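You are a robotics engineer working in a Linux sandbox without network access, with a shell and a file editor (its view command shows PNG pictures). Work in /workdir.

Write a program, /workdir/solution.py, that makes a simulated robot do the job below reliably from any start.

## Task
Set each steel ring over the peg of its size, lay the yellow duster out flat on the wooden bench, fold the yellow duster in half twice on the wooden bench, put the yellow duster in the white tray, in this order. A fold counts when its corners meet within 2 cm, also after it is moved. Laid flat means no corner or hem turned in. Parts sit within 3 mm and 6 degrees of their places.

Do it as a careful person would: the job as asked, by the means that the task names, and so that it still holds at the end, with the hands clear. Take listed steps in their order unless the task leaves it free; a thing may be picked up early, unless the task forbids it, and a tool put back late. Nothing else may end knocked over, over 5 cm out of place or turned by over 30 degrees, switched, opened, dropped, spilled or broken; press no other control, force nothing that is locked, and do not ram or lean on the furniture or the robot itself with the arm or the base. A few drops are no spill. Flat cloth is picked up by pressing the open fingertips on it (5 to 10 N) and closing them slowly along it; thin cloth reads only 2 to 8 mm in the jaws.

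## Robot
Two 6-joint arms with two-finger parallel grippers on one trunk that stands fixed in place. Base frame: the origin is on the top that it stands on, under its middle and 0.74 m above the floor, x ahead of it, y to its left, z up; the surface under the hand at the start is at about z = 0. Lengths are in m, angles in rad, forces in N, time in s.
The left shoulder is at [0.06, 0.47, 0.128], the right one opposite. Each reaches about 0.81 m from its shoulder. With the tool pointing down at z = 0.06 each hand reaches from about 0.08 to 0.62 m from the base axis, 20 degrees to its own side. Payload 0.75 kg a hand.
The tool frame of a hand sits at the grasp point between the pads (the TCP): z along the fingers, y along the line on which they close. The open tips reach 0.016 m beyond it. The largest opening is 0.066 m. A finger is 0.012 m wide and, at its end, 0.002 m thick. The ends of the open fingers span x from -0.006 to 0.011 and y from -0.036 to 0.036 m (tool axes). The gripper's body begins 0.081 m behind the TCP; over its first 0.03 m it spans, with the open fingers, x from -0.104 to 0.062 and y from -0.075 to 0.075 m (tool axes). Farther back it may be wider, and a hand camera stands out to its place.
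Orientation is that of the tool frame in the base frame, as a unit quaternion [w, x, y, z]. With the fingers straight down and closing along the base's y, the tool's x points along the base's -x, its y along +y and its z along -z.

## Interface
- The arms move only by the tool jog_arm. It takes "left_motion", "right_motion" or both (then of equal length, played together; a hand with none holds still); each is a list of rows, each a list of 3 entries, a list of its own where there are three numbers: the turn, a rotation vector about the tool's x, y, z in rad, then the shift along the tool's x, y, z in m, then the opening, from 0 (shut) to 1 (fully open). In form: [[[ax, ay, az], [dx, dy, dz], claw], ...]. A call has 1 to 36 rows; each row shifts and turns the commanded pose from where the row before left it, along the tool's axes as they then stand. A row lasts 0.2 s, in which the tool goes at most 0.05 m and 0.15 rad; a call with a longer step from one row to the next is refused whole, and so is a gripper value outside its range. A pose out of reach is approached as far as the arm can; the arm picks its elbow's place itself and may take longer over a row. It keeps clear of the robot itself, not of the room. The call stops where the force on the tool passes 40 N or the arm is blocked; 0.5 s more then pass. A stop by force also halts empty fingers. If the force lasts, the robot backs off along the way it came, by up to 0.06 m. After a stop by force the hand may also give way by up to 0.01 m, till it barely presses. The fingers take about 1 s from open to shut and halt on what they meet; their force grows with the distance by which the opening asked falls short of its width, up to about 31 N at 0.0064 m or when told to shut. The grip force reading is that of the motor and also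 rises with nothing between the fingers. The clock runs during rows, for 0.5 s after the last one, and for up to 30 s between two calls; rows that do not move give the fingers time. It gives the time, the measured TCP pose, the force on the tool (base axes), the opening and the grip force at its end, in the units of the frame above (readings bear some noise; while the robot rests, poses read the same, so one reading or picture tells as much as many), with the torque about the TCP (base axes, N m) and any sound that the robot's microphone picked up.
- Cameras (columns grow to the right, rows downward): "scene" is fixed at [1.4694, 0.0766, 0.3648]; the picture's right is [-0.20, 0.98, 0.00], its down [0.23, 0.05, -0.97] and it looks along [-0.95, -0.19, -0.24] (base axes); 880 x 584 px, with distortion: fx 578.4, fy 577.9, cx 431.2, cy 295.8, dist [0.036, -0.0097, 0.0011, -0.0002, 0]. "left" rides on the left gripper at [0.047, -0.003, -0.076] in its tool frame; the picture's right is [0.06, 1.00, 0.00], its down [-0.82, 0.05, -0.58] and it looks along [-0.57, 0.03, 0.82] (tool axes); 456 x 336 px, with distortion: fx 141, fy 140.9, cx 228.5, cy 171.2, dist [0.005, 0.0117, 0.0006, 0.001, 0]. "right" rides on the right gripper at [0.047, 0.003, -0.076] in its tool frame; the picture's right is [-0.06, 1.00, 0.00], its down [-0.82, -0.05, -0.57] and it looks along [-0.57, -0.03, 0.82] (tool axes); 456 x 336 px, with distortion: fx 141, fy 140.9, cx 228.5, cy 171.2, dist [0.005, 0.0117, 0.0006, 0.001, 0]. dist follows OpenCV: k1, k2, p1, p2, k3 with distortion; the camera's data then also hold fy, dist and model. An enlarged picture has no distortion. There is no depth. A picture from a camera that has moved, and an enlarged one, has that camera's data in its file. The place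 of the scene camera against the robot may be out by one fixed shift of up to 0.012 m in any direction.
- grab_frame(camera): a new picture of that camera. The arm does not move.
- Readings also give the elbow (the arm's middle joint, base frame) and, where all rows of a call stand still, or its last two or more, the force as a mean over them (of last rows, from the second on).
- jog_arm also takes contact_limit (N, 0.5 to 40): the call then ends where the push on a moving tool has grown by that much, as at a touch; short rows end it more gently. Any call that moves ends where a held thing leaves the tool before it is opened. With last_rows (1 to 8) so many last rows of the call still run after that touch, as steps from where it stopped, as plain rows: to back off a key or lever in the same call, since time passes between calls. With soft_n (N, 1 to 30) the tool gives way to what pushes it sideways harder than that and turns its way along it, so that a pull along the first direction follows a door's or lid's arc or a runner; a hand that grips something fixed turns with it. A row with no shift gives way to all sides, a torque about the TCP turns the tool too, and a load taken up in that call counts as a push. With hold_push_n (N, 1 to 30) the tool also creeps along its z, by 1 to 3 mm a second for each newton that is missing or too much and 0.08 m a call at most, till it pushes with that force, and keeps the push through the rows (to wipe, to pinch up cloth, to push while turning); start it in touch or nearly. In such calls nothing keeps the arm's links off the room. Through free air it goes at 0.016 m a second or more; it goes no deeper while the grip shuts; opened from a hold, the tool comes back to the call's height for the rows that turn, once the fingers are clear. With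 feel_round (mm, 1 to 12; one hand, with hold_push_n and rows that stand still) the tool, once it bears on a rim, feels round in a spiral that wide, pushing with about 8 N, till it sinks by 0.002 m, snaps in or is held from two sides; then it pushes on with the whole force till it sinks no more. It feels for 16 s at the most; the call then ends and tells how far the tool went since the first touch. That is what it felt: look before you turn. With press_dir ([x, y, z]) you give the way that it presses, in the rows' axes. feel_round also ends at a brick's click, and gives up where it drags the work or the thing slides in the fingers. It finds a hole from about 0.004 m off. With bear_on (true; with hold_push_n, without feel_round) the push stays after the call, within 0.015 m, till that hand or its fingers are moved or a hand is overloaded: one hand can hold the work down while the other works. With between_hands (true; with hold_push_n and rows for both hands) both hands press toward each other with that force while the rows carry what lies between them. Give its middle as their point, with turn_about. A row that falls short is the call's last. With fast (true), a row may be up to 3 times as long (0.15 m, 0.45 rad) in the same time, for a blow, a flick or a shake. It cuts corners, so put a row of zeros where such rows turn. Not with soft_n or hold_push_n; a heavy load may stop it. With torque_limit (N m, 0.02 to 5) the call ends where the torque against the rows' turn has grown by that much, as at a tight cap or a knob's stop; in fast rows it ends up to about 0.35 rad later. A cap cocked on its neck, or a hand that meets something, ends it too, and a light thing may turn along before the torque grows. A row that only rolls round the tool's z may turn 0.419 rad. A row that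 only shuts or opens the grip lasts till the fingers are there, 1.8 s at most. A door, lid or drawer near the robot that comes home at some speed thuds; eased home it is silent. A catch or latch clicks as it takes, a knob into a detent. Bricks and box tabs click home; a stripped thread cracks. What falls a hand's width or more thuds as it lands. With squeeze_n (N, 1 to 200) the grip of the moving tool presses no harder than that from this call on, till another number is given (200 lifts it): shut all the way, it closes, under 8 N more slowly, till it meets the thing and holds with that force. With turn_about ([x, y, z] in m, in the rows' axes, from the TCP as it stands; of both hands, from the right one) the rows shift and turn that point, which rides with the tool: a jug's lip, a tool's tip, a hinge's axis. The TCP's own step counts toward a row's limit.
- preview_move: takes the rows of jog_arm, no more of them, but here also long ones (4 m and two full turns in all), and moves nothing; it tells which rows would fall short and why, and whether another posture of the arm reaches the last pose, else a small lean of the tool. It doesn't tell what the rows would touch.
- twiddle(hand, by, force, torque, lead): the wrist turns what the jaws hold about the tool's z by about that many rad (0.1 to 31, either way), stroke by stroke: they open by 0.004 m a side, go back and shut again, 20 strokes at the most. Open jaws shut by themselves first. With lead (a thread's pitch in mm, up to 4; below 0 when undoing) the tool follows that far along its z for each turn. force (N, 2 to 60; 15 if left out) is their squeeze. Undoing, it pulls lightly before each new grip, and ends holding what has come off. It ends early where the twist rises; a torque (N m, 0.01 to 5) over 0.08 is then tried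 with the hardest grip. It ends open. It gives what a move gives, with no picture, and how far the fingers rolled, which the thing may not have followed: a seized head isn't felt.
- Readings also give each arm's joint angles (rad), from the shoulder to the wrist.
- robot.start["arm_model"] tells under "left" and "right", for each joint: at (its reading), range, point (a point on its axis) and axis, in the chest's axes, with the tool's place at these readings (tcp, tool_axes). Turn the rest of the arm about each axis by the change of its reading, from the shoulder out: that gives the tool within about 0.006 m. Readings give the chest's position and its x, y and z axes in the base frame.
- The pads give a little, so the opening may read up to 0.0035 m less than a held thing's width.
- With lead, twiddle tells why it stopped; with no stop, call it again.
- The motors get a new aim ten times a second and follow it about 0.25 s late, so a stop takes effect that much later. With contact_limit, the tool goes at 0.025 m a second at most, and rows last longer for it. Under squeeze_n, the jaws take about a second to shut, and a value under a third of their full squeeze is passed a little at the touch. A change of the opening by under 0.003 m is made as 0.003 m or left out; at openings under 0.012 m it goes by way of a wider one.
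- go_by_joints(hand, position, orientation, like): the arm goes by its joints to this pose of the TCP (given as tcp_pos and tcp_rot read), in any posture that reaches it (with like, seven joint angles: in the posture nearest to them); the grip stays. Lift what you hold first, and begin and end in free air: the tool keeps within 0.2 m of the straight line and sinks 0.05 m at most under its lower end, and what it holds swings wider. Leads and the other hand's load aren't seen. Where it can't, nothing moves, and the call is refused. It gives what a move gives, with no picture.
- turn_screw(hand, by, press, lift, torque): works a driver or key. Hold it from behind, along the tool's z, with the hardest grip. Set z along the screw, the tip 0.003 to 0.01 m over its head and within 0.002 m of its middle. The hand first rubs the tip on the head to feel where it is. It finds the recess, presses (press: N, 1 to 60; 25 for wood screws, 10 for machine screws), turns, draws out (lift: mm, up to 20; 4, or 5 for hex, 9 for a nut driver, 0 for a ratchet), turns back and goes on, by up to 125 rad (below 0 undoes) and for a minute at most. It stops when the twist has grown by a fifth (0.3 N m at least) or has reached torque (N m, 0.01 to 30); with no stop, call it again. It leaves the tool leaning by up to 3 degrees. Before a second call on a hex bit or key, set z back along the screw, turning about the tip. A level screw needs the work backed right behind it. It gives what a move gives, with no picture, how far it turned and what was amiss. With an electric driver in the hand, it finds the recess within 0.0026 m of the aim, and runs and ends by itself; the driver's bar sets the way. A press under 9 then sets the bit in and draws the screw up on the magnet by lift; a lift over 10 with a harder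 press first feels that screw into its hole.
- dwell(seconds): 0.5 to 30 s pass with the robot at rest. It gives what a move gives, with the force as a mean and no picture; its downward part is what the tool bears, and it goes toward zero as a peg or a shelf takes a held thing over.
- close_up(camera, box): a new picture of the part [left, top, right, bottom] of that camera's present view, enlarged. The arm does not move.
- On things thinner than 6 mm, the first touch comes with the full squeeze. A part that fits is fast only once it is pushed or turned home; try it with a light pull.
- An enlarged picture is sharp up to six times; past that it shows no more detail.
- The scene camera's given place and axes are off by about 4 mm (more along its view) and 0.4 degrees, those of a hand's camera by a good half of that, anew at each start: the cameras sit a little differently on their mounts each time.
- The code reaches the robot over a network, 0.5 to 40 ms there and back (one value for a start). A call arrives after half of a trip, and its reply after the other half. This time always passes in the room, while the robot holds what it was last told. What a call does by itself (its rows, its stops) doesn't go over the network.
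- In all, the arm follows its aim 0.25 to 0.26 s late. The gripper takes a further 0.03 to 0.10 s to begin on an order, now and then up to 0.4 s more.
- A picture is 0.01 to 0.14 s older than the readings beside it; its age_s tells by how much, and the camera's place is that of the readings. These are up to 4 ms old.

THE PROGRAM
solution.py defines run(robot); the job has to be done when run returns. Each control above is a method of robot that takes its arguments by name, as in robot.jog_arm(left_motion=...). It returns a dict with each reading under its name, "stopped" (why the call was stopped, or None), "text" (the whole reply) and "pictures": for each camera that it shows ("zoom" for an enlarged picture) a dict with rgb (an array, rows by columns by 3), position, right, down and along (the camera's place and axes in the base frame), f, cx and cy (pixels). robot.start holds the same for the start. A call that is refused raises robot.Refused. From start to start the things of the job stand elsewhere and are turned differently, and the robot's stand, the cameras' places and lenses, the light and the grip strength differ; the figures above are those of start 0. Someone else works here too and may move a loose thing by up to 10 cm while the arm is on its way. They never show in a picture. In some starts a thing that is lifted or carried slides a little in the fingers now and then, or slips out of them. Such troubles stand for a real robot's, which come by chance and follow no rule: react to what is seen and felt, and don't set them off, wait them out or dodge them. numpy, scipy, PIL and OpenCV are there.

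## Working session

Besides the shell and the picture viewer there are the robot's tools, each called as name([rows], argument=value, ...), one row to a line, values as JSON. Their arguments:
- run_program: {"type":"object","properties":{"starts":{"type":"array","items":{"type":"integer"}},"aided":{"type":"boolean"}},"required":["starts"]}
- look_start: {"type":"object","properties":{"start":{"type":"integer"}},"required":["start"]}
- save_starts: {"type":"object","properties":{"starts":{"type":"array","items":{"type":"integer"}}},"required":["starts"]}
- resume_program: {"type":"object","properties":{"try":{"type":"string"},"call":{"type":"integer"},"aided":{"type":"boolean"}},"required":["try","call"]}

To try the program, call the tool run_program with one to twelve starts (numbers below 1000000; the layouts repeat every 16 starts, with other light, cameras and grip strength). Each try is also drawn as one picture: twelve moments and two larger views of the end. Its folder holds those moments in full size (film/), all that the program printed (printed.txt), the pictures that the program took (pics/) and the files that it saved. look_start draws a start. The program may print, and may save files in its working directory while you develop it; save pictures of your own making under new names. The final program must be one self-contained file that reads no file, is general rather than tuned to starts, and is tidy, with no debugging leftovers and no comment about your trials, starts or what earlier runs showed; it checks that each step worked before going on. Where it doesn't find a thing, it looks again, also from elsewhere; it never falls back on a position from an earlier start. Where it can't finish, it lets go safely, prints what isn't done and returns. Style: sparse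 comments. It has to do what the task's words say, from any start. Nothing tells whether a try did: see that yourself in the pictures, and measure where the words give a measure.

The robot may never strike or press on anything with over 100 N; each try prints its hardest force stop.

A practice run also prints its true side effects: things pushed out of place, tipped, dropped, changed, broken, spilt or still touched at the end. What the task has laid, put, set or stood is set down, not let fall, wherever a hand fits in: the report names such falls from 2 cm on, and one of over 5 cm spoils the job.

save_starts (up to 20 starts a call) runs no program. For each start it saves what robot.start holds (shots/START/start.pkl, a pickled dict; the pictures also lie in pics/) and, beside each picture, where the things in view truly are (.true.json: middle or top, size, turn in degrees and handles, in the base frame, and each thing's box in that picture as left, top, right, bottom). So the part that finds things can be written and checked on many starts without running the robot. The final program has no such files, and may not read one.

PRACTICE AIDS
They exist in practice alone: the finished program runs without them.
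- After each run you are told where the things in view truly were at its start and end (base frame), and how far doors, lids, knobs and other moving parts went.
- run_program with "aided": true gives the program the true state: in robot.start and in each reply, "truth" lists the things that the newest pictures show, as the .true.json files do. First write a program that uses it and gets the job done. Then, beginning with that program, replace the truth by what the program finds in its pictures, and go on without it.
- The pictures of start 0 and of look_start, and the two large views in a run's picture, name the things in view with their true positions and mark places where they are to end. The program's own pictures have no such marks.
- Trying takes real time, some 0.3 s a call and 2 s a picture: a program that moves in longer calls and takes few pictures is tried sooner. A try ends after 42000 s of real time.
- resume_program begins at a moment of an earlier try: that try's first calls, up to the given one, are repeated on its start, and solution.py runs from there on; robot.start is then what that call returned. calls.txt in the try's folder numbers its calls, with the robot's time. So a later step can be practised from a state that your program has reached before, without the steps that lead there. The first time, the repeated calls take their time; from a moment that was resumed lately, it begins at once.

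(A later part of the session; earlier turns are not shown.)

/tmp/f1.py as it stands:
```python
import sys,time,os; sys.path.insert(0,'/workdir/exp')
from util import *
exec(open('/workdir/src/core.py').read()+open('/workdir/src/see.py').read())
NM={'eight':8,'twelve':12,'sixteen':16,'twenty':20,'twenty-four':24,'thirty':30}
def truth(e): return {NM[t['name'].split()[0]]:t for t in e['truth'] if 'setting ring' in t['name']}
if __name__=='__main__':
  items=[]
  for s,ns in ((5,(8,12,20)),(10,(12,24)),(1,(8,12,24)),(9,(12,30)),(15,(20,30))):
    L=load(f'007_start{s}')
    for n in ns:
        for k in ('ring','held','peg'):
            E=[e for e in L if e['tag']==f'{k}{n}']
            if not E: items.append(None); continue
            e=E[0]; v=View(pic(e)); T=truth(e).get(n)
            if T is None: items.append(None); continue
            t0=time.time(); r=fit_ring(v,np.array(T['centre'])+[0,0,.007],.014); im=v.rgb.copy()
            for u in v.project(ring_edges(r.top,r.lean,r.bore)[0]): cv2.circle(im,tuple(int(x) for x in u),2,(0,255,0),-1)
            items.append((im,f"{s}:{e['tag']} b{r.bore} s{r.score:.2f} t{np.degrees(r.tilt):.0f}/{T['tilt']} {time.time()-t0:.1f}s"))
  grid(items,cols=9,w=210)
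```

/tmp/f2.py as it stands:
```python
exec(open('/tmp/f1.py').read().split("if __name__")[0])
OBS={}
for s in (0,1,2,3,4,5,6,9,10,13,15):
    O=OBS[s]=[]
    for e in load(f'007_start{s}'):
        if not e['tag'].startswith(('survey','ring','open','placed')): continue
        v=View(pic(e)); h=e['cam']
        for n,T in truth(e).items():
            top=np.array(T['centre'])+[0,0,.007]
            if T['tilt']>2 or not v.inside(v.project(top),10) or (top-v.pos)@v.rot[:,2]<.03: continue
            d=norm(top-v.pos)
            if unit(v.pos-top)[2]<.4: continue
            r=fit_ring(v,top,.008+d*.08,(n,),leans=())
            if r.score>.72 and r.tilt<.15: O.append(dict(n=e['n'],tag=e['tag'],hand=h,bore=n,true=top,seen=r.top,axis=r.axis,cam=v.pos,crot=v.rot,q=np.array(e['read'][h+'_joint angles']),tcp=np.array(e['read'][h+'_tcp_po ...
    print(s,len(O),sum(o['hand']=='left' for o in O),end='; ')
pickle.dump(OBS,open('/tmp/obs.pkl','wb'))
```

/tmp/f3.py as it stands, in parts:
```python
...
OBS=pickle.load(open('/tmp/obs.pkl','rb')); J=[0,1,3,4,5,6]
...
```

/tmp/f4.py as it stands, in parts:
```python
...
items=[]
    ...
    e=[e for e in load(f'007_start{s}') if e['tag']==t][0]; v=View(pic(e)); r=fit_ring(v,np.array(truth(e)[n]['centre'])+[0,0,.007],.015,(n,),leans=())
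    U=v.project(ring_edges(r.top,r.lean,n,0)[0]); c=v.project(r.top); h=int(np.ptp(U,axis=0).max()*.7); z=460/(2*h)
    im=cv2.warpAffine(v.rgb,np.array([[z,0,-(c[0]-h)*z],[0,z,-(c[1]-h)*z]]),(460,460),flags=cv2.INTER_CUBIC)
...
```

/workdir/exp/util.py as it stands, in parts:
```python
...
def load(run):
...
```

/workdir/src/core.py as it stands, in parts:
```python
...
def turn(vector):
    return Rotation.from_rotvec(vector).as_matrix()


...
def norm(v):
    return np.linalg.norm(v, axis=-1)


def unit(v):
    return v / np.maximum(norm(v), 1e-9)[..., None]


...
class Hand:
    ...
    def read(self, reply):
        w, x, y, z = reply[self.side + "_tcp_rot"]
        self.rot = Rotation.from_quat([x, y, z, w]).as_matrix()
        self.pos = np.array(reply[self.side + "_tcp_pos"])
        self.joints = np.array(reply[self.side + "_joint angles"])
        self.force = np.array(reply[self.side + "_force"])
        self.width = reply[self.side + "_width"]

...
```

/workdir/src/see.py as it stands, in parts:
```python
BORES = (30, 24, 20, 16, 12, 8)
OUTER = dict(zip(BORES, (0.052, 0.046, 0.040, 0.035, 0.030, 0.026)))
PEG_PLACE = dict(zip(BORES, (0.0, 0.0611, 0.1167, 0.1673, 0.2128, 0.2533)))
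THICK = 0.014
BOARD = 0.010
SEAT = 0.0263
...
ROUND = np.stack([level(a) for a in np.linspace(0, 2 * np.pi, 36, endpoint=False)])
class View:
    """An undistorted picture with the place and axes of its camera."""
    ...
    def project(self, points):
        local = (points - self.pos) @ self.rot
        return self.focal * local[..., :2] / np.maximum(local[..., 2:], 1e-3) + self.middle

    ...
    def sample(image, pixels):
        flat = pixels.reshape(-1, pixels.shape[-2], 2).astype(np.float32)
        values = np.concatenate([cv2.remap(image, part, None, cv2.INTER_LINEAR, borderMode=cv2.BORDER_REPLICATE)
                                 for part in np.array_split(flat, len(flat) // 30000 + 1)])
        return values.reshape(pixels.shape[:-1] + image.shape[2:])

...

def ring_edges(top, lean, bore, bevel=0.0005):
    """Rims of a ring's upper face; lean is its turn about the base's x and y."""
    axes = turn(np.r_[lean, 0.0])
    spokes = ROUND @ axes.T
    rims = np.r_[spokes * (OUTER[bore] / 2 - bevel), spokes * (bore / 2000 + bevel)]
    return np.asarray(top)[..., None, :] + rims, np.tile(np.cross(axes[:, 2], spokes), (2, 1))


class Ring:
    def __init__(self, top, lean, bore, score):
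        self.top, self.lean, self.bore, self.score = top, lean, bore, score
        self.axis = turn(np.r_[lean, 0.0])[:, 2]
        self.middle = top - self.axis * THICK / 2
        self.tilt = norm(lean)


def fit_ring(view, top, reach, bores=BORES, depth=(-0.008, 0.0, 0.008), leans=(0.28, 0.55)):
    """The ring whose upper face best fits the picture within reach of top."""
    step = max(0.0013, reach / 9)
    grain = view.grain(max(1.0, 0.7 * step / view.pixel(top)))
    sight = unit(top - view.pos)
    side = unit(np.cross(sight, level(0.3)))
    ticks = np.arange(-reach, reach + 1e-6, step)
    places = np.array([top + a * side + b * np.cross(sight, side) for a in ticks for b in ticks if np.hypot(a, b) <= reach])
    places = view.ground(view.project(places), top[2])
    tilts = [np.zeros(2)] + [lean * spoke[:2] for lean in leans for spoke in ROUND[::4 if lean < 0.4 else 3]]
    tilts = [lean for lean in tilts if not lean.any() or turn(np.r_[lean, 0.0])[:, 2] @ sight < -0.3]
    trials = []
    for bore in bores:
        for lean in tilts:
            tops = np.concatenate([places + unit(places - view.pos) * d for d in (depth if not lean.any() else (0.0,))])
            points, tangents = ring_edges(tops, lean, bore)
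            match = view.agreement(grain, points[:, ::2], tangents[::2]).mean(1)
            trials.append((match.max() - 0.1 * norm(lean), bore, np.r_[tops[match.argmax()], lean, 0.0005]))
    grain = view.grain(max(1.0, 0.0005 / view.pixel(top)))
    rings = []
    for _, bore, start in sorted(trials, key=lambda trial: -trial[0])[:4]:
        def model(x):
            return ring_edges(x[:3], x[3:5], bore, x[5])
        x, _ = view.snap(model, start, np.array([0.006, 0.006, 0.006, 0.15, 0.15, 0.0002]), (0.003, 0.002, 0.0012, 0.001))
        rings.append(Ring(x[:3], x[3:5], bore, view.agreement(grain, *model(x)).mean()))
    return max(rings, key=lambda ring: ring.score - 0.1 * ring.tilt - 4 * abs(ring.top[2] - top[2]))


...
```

View /tmp/a.png

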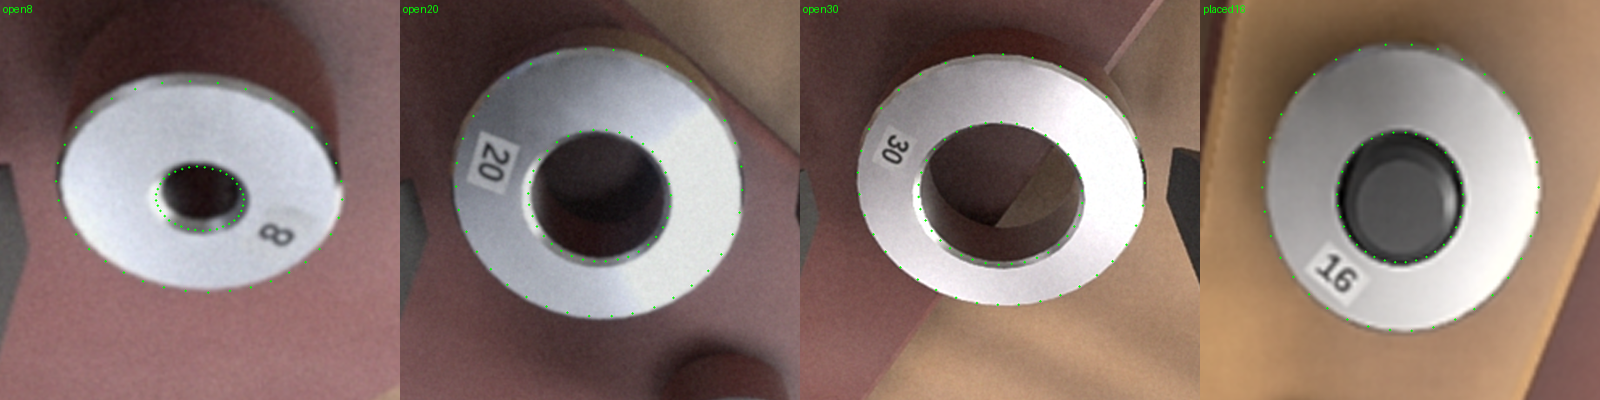

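```bash
cd /workdir && python3 - <<'E'
s=open('src/see.py').read()
old=s[s.index("def ring_edges"):s.index("class Ring")]
new='''def ring_edges(top, lean, bore, sight, bias=0.0):
    """Rims of a ring's upper face with its chamfers; lean is its turn about the base's x and y."""
    axes = turn(np.r_[lean, 0.0])
    spokes, axis = ROUND @ axes.T, axes[:, 2]
    outward = np.r_[spokes, -spokes]
    shown = ((outward + axis) @ sight < 0)[:, None]
    rims = np.r_[spokes * OUTER[bore] / 2, spokes * bore / 2000] + bias * outward - CHAMFER * np.where(shown, axis, outward)
    return np.asarray(top)[..., None, :] + rims, np.cross(axis, outward)


'''
s=s.replace(old,new).replace("BOARD = 0.010","CHAMFER = 0.0009\nBOARD = 0.010").replace("ring_edges(tops, lean, bore)","ring_edges(tops, lean, bore, sight)").replace("lean, 0.0005]","lean, 0.0]").replace("ring_edges(x[:3], x[3:5], bore, x[5])","ring_edges(x[:3], x[3:5], bore, sight, x[5])").replace("0.15, 0.15, 0.0002]","0.15, 0.15, 0.0001]")
open('src/see.py','w').write(s)
E
sed -i 's/ring_edges(r.top,r.lean,n,0)/ring_edges(r.top,r.lean,n,unit(r.top-v.pos))/' /tmp/f4.py; python3 /tmp/f2.py; echo; python3 /tmp/f4.py
```

```text
0 35 5; 1 41 2; 2 35 4; 3 41 3; 4 20 0; 5 30 3; 6 34 3; 9 31 8; 10 30 0; 13 28 3; 15 31 4; 
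0 A 1.1/2.6/1.5 B 0.8/1.6/0.5 C 0.9/1.7/0.5 D 0.8/1.7/0.5 [ 0.1 -0.5  0.1 -0.2  0.3  1.8] [ 0.1 -0.   0.5] [ 0.6  0.1 -2.6] [ 1.2 -1.1 -2. ] [5.  1.2 0.2]
1 A 1.2/2.5/1.3 B 1.2/2.0/0.8 C 1.1/2.0/0.9 D 1.1/1.9/0.7 [-0.1 -0.3 -0.5  0.5  2.1 -0.8] [ 0.1 -0.5 -0.2] [-1.2  0.9  3.9] [ 6.1 -1.2 -5.2] [ 4.   0.3 -0.1]
2 A 1.8/5.9/1.4 B 1.4/5.4/1.1 C 1.4/5.3/1.2 D 1.5/5.3/1.0 [-0.7 -0.3 -0.8  2.   1.9  0.8] [-1.   0.5  0.3] [ 1.4 -2.9  2.3] [ 1.3 -0.3 -5.7] [ 3.4  0.1 -0.5]
3 A 1.4/2.5/1.4 B 0.8/1.5/0.5 C 0.9/1.5/0.5 D 0.8/1.5/0.5 [ 0.3 -0.2 -0.3 -0.9  0.2 -1.3] [-0.2 -0.2 -0.4] [-1.6  2.1  5.3] [ 0.7  2.4 -2.1] [4.5 0.5 0.5]
4 A 0.9/2.5/1.8 B 0.9/1.8/0.5 C 0.9/1.7/0.5 D 0.8/1.7/0.4 [ 0.4  0.5 -0.5 -1.5  2.6 -0.2] [ 0.  -0.6 -0. ] [ 1.7  0.4 -2.1] [ 8.7 -0.2 -3.8] [ 4.1 -0.  -1. ]
5 A 1.4/3.5/2.1 B 1.4/3.1/1.3 C 1.5/3.0/1.4 D 1.5/2.8/1.3 [-0.1 -1.8 -0.   0.1 -0.7  1.4] [-1.   0.8  0.6] [-1.4 -3.1  3.6] [-5.9  0.9 -3.4] [3.8 3.6 1.1]
6 A 1.2/2.4/2.1 B 1.1/1.8/0.7 C 1.0/1.9/0.6 D 1.1/1.8/0.6 [-0.  -1.5  0.5 -0.  -1.4  3.1] [0.1 0.6 0.7] [-0.4  1.8  2.8] [-4.7  0.9 -0.1] [4.9 2.6 2.7]
9 A 1.1/1.8/1.7 B 1.0/1.3/1.1 C 1.0/1.3/1.1 D 0.9/1.3/1.1 [ 0.7 -1.8  0.1 -2.6 -1.3 -1.8] [ 0.4  0.4 -0.5] [-3.7  1.5  3.8] [-6.4  1.7  2.2] [4.5 4.7 1.5]
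10 A 1.2/2.3/1.4 B 0.7/1.5/0.6 C 0.7/1.5/0.5 D 0.6/1.6/0.5 [ 1.4  0.1  0.2 -3.8  0.3  0.7] [ 0.4 -0.7  0.1] [ 3.2  3.1 -0.5] [ 4.   1.6 -0.2] [ 4.3 -1.2  0.8]
13 A 1.3/2.1/1.6 B 1.0/1.4/0.9 C 0.9/1.3/0.8 D 1.0/1.2/0.7 [ 0.6 -1.3 -0.1 -1.7  0.8 -1.5] [-0.4  0.2 -0.4] [-6.3 -0.8  3.4] [ 1.8 -1.5 -2.9] [ 4.8  3.7 -0.4]
15 A 0.9/1.9/1.3 B 0.8/1.8/1.1 C 0.8/1.7/1.1 D 0.8/1.8/1.0 [ 1.   0.2 -0.8 -3.2  2.9 -1.9] [-0.1 -0.1 -0.4] [-2.5 -1.5 -0.6] [ 6.7  2.3 -4.5] [ 3.9  0.2 -0.8]
survey {30: 1.9, 24: 2.2, 20: 3.8, 16: 4.8, 12: 4.4, 8: 3.3}
ring {30: 1.0, 24: 1.8, 20: 4.8, 16: 5.1, 12: 6.5, 8: 4.3}
open {30: 1.6, 24: 1.7, 20: 3.8, 16: 2.9, 12: 5.7, 8: 3.6}
placed {30: 3.8, 24: 4.5, 20: 7.0, 16: 8.1, 12: 10.0, 8: 7.7}
```

```bash
cd /workdir && cat >> /tmp/f4.py <<'E'
print('widths'); 
W={}
for s in OBS:
    for e in load(f'007_start{s}'):
        if e['tag'].startswith('peg'): W.setdefault(e['tag'],[]).append(round(e['read']['right_width']*1000,1))
print(W)
R_={}
for s,O in OBS.items():
    L=load(f'007_start{s}')
    for o in O:
        if 'bias' not in o or not o['tag'].startswith(('ring','survey')): continue
        v=View(pic(L[o['n']])); n=o['bore']; top=v.pos+(o['seen']-v.pos)*(1+o['bias']); ax=o['axis']; sp=unit(ROUND-np.outer(ROUND@ax,ax))
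        rad=np.arange(.001,.032,.0001); P=top-ax*.0009+sp[None]*rad[:,None,None]
        g=norm(gaussian_filter1d(v.sample(v.layers,v.project(P)),2,axis=0,order=1)); mid=(OUTER[n]/2+n/2000)/2
        a=abs(rad-n/2000)<.003; b=abs(rad-OUTER[n]/2)<.003
        R_.setdefault(n,[]).append((np.median(rad[a][g[a].argmax(0)])*2000,np.median(rad[b][g[b].argmax(0)])*2000))
for n in BORES: print(n,np.median(R_[n],0),np.std(R_[n],0))
E
python3 /tmp/f4.py | tail -7
```

```text
{'peg8': [25.3, 25.3, 25.4, 25.3, 25.5, 25.4, 27.1, 25.6, 25.5, 25.3, 25.5], 'peg24': [46.8, 45.7, 45.9, 47.8, 46.4, 47.5, 46.7, 46.6, 46.8, 46.2], 'peg16': [35.6, 35.8, 35.1, 36.7, 36.3, 37.4, 37.4, 34.9, 37.4, 34.9, 37.1], 'peg12': [30.4, 30.1, 30.5, 32.3, 30.0, 30.0, 29.9, 30.2, 30.1], 'peg30': [53.3, 52.8, 52.4, 53.2, 52.6, 53.3, 53.8, 52.0, 53.9], 'peg20': [40.6, 39.4, 42.3, 39.6, 40.3, 42.6, 41.5, 39.5]}
30 [29.8 53.3] [0.6 0.4]
24 [24.2 47.2] [0.6 0.5]
20 [20.  42.2] [0.8 0.5]
16 [16.2 37.3] [0.8 0.3]
12 [12.2 32. ] [1.  0.4]
8 [ 8.  27.2] [0.9 0.4]
```

```bash
cd /workdir && sed -i 's/(0.052, 0.046, 0.040, 0.035, 0.030, 0.026)/(0.0534, 0.0473, 0.0423, 0.0373, 0.0322, 0.0272)/' src/see.py && python3 /tmp/f2.py; echo; sed -i '/^print(.widths/,$d' /tmp/f4.py; sed -i "s/^models=.*/models={'A':np.r_[[.04]*6,[.004]*3,[.002]*3,[.005]*3,1e-6,1e-6,1e-6],'B':np.r_[[.04]*6,[.01]*3,[.004]*3,[.005]*3,1e-6,1e-6,1e-6],'C':np.r_[[.04]*6,[.01]*3,[.004]*3,[.005]*3,1e-6,.05,.05],'D':np.r_[[.04]*6,[.01]*3,[.004]*3,[.005]*3,.03,.05,.05]}/" /tmp/f4.py; python3 /tmp/f4.py
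```

```text
0 35 5; 1 41 2; 2 35 4; 3 41 3; 4 19 0; 5 30 3; 6 34 3; 9 31 8; 10 29 0; 13 28 3; 15 33 4; 
0 A 0.7/1.5/0.4 B 0.7/1.5/0.4 C 0.7/1.5/0.4 D 0.7/1.3/0.4 [ 0.1 -0.  -0.1 -0.2  0.4  2.1] [ 0.1 -0.1  0.1] [ 0.9 -0.2 -2.5] [ 1.  -1.1 -1.1] [1.2 0.1 0.2]
1 A 0.9/1.7/0.3 B 0.8/1.6/0.3 C 0.8/1.6/0.3 D 0.8/1.7/0.4 [-0.   0.2 -0.5  0.4  1.9 -0.9] [-0.  -0.4 -0.1] [-1.4  0.7  2.5] [ 5.8 -1.1 -3.3] [ 0.8 -0.6 -0.4]
2 A 1.5/5.0/1.1 B 1.7/5.0/0.8 C 1.6/4.9/0.8 D 1.6/4.8/0.8 [-0.6  0.2 -0.9  1.9  2.   0.9] [-0.9  0.5  0.1] [ 1.8 -3.   1.4] [ 1.3 -0.1 -3.6] [ 0.5 -0.6 -0.8]
3 A 0.7/1.5/0.4 B 0.6/1.5/0.5 C 0.7/1.5/0.4 D 0.6/1.3/0.4 [ 0.3 -0.1 -0.2 -0.9  0.1 -1.5] [-0.2 -0.1 -0.1] [-1.9  2.2  4. ] [ 0.5  2.6 -1.8] [1.1 0.5 0.1]
4 A 0.5/1.6/0.4 B 0.6/1.5/0.4 C 0.6/1.6/0.4 D 0.7/1.5/0.4 [ 0.5  0.8 -0.4 -1.5  2.3 -0.2] [-0.  -0.5 -0. ] [ 1.7 -0.  -2.5] [ 8.2 -0.1 -2.3] [ 0.4 -0.6 -0.9]
5 A 1.3/3.1/0.9 B 1.3/3.0/0.9 C 1.2/2.8/1.0 D 1.2/2.8/1.0 [-0.3 -1.7  0.1  0.4 -0.8  1.7] [-0.7  0.9  0.2] [-1.6 -2.4  1.5] [-5.8  1.  -2.5] [0.5 3.9 0.1]
6 A 0.8/1.8/0.8 B 0.8/1.9/0.9 C 0.8/1.6/0.9 D 0.8/1.5/0.7 [-0.  -1.1  0.5 -0.1 -1.5  3.6] [0.  0.6 0.2] [-0.7  1.4  1.7] [-4.8  1.2  2.2] [1.2 2.5 2.2]
9 A 0.5/1.6/1.1 B 0.5/1.6/1.0 C 0.5/1.5/0.8 D 0.6/1.5/0.8 [ 0.7 -0.9 -0.2 -2.6 -1.1 -2. ] [ 0.3  0.1 -0.1] [-2.9  1.5  2.6] [-6.5  2.2  1.5] [0.8 1.9 1.7]
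10 A 0.8/1.3/0.6 B 0.7/1.3/0.3 C 0.8/1.3/0.3 D 0.7/1.2/0.4 [ 1.3  0.3  0.2 -3.8  0.2  0.8] [ 0.3 -0.5  0. ] [ 2.8  2.5 -2.4] [ 3.5  1.8 -0.5] [ 0.7 -1.5  0.3]
13 A 0.9/1.6/0.5 B 0.9/1.6/0.5 C 0.8/1.5/0.4 D 0.8/1.4/0.5 [ 0.5 -0.6 -0.1 -1.6  0.8 -1.7] [-0.3  0.2 -0.1] [-6.1 -0.9  1.5] [ 1.7 -1.  -2.8] [ 1.   2.  -0.9]
15 A 0.5/1.6/0.6 B 0.5/1.6/0.6 C 0.5/1.5/0.6 D 0.6/1.5/0.5 [ 1.   0.  -0.7 -3.1  2.7 -2. ] [-0.1  0.  -0.1] [-2.5 -1.5 -0.2] [ 6.6  2.5 -2.9] [ 0.3  0.7 -0.5]
survey {30: 0.0, 24: 0.3, 20: 0.2, 16: 0.4, 12: 0.5, 8: 1.3}
ring {30: -0.4, 24: -0.1, 20: 0.4, 16: 0.3, 12: 0.1, 8: 0.7}
open {30: -0.7, 24: -0.6, 20: 0.1, 16: -0.9, 12: -0.6, 8: 0.5}
placed {30: 2.5, 24: 3.0, 20: 3.6, 16: 4.3, 12: 4.9, 8: 3.7}
```

```bash
cd /workdir
cat runs/007*/log.txt | grep -oE "w [0-9.]+ [a-z].*" | sed -E 's/^w [0-9.]+ //; s/[0-9.-]+/N/g; s/(left|right)/H/g' | cut -c1-260 | sort | uniq -c | sort -rn | head -14; grep -v "^ *$" runs/007_start13/calls.txt | sed -n '20,24p' | cut -c1-400
```

```text
     60 stopped in row N (H hand): the force on the tool changed by as much as was asked; the commanded pose now lies on the row's line, as far along as t
     53 stops so far: N, the hardest at N N
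     32 H hand out of reach, approached as far as the arm can: row N (row N: the arm is stretched; short by N m and N rad)
     23 H hand out of reach, approached as far as the arm can: row N (row N: joint N at its end (N is at the shoulder); short by N m and N rad)
     11 H hand out of reach, approached as far as the arm can: row N (row N: the arm can't take that pose from this posture; short by N m and N rad)
     10 the H tool went since the first touch: [N, N, N]
      8 the H tool went since the first touch: [N, N, N] stopped in row N (H hand): it sank and bears again, or is held from two sides; the commanded pose is now the measured one
      8 H hand out of reach, approached as far as the arm can: row N (row N: the arm is stretched; short by N m and N rad) stops so far: N, the hardest at N N
      5 H hand out of reach, approached as far as the arm can: row N (row N: the arm can't take that pose from this posture; short by N m and N ra
      4 H hand out of reach, approached as far as the arm can: row N (row N: joint N, N at its end (N is at the shoulder); short by N m and N rad)
      2 stops so far: N stopped in row N (H hand): the arm was blocked; the commanded pose is now the measured one
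      2 stopped in row N (H hand): the held thing H the tool; the commanded pose is now the measured one
      2 stopped in row N (H hand): the force on the tool changed by as much as was asked; the commanded pose now lies on the row's line, as far along as th
      2 H hand out of reach, approached as far as the arm can: row N (row N: joint N at its end (N is at the shoulder); short by N m and N rad) stops so far: N, the hardest at N N
20 20.2 s close_up
21 21.8 s jog_arm
22 21.8 s close_up
23 22.8 s jog_arm
24 23.5 s jog_arm
```

```bash
cd /workdir; ls; wc -l src/*.py exp/*.py; cat src/core.py
```

```text
exp
pics
runs
shots
solution.py
src
start0
tools_m.py
  152 src/core.py
   42 src/dev.py
  151 src/see.py
   22 exp/e1.py
   22 exp/e2.py
   21 exp/e3.py
   36 exp/e4.py
  162 exp/e5.py
   33 exp/fit0.py
   89 exp/lib0.py
   40 exp/mock.py
   29 exp/util.py
   53 exp/x.py
  852 total
import cv2
import numpy as np
from scipy.ndimage import gaussian_filter1d, map_coordinates
from scipy.optimize import least_squares
from scipy.spatial.transform import Rotation

UP = np.array([0.0, 0.0, 1.0])
DOWN = np.diag([-1.0, 1.0, -1.0])
TIP = 0.016
JAW = 0.066
WRIST = 0.2
REACH = 0.592


class Trouble(Exception):
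    """A step could not be done."""


def turn(vector):
    return Rotation.from_rotvec(vector).as_matrix()


def turn_of(matrix):
    return Rotation.from_matrix(matrix).as_rotvec()


def norm(v):
    return np.linalg.norm(v, axis=-1)


def unit(v):
    return v / np.maximum(norm(v), 1e-9)[..., None]


def wrap(angle):
    return (angle + np.pi) % (2 * np.pi) - np.pi


def heading(v):
    return np.arctan2(v[1], v[0])


def level(angle):
    return np.array([np.cos(angle), np.sin(angle), 0.0])


def at(point, z):
    return np.array([point[0], point[1], z])


def axes_of(pose):
    """Tool axes of a pose [x, y, z, yaw, tilt, roll]; tilt points the fingers ahead."""
    return Rotation.from_euler("ZYX", [pose[3], -pose[4], pose[5]]).as_matrix() @ DOWN


class Hand:
    def __init__(self, side, start):
        self.side = side
        self.sign = 1 if side == "left" else -1
        self.model = start["arm_model"][side]
        self.chest = np.array(start["chest position"])
        self.shoulder = self.chest + self.model["point"][1]
        self.read(start)
        self.aim = np.r_[self.pos, 0.0, 0.0, 0.0]
        self.grip = 1.0

    def read(self, reply):
        w, x, y, z = reply[self.side + "_tcp_rot"]
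        self.rot = Rotation.from_quat([x, y, z, w]).as_matrix()
        self.pos = np.array(reply[self.side + "_tcp_pos"])
        self.joints = np.array(reply[self.side + "_joint angles"])
        self.force = np.array(reply[self.side + "_force"])
        self.width = reply[self.side + "_width"]

    def bearing(self, point):
        return heading(np.asarray(point)[:2] - self.shoulder[:2])

    def stretch(self, pose):
        return norm(pose[:3] - WRIST * axes_of(pose)[:, 2] - self.shoulder)

    def pose(self, point, yaw=None, tilt=0.0, spot=(0.0, 0.0, 0.0), reach=REACH):
        """A pose with the tool's spot at the point, tilted further where the arm would not reach."""
        bearing = self.bearing(point)
        yaw = bearing if yaw is None else bearing + wrap(yaw - bearing)
        way = 0.02 if np.cos(yaw - bearing) > 0 else -0.02
        while True:
            pose = np.r_[point, yaw, tilt, 0.0]
            pose[:3] -= axes_of(pose) @ spot
            if self.stretch(pose) <= reach or abs(tilt) > 1.2:
                return pose
            tilt += way


class Body:
    """Moves the hands and keeps track of their commanded poses."""

    def __init__(self, robot):
        self.robot = robot
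        self.left = Hand("left", robot.start)
        self.right = Hand("right", robot.start)
        self.hands = (self.left, self.right)

    def other(self, hand):
        return self.right if hand is self.left else self.left

    def note(self, reply):
        self.reply = reply
        for hand in self.hands:
            hand.read(reply)
        dev_note(self, reply)  # dev

    def play(self, tracks, **options):
        """Runs {hand: [(pose, grip), ...]}, a row an entry. False if it ended early."""
        count = len(next(iter(tracks.values())))
        for first in range(0, count, 36):
            rows, paths = {}, {}
            for hand, track in tracks.items():
                part = track[first:first + 36]
                paths[hand] = np.array([hand.aim] + [pose for pose, _ in part])
                rows[hand.side + "_motion"] = [
                    [turn_of(axes_of(a).T @ axes_of(b)).tolist(), ((b - a)[:3] @ axes_of(a)).tolist(), float(grip)]
                    for a, (b, grip) in zip(paths[hand], part)]
                hand.aim, hand.grip = part[-1][0].copy(), part[-1][1]
            self.note(self.robot.jog_arm(**rows, **options))
            if self.reply["stopped"] or "out of reach" in self.reply["text"]:
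                for hand, path in paths.items():
                    hand.aim = self.nearest(hand, path)
                return False
        return True

    @staticmethod
    def nearest(hand, path):
        steps = np.linspace(0, len(path) - 1, 20 * len(path))
        poses = np.stack([np.interp(steps, np.arange(len(path)), column) for column in path.T], 1)
        turns = Rotation.from_euler("ZYX", poses[:, 3:] * [1, -1, 1]) * Rotation.from_matrix(DOWN @ hand.rot.T)
        best = poses[np.argmin(norm(poses[:, :3] - hand.pos) + 0.1 * turns.magnitude())]
        if norm(best[:3] - hand.pos) > 0.02:
            best[:3] = hand.pos
        return best

    def move(self, goals, speed=0.22, grip=None, hold=0, **options):
        """Moves {hand: pose or list of poses} together on straight legs."""
        goals = {hand: np.atleast_2d(poses) for hand, poses in goals.items()}
        tracks = {hand: [] for hand in goals}
        for leg in range(len(next(iter(goals.values())))):
            ends = {hand: (poses[leg - 1] if leg else hand.aim, poses[leg]) for hand, poses in goals.items()}
            rows = max(max(norm((b - a)[:3]) / (0.2 * speed), norm((b - a)[3:]) / 0.135) for a, b in ends.values())
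            rows = max(1, int(np.ceil(rows)))
            for hand, (a, b) in ends.items():
                opening = grip.get(hand, hand.grip) if isinstance(grip, dict) else hand.grip if grip is None else grip
                tracks[hand] += [(a + (b - a) * (row + 1) / rows, opening) for row in range(rows)]
        return self.play({hand: track + track[-1:] * hold for hand, track in tracks.items()}, **options)
```

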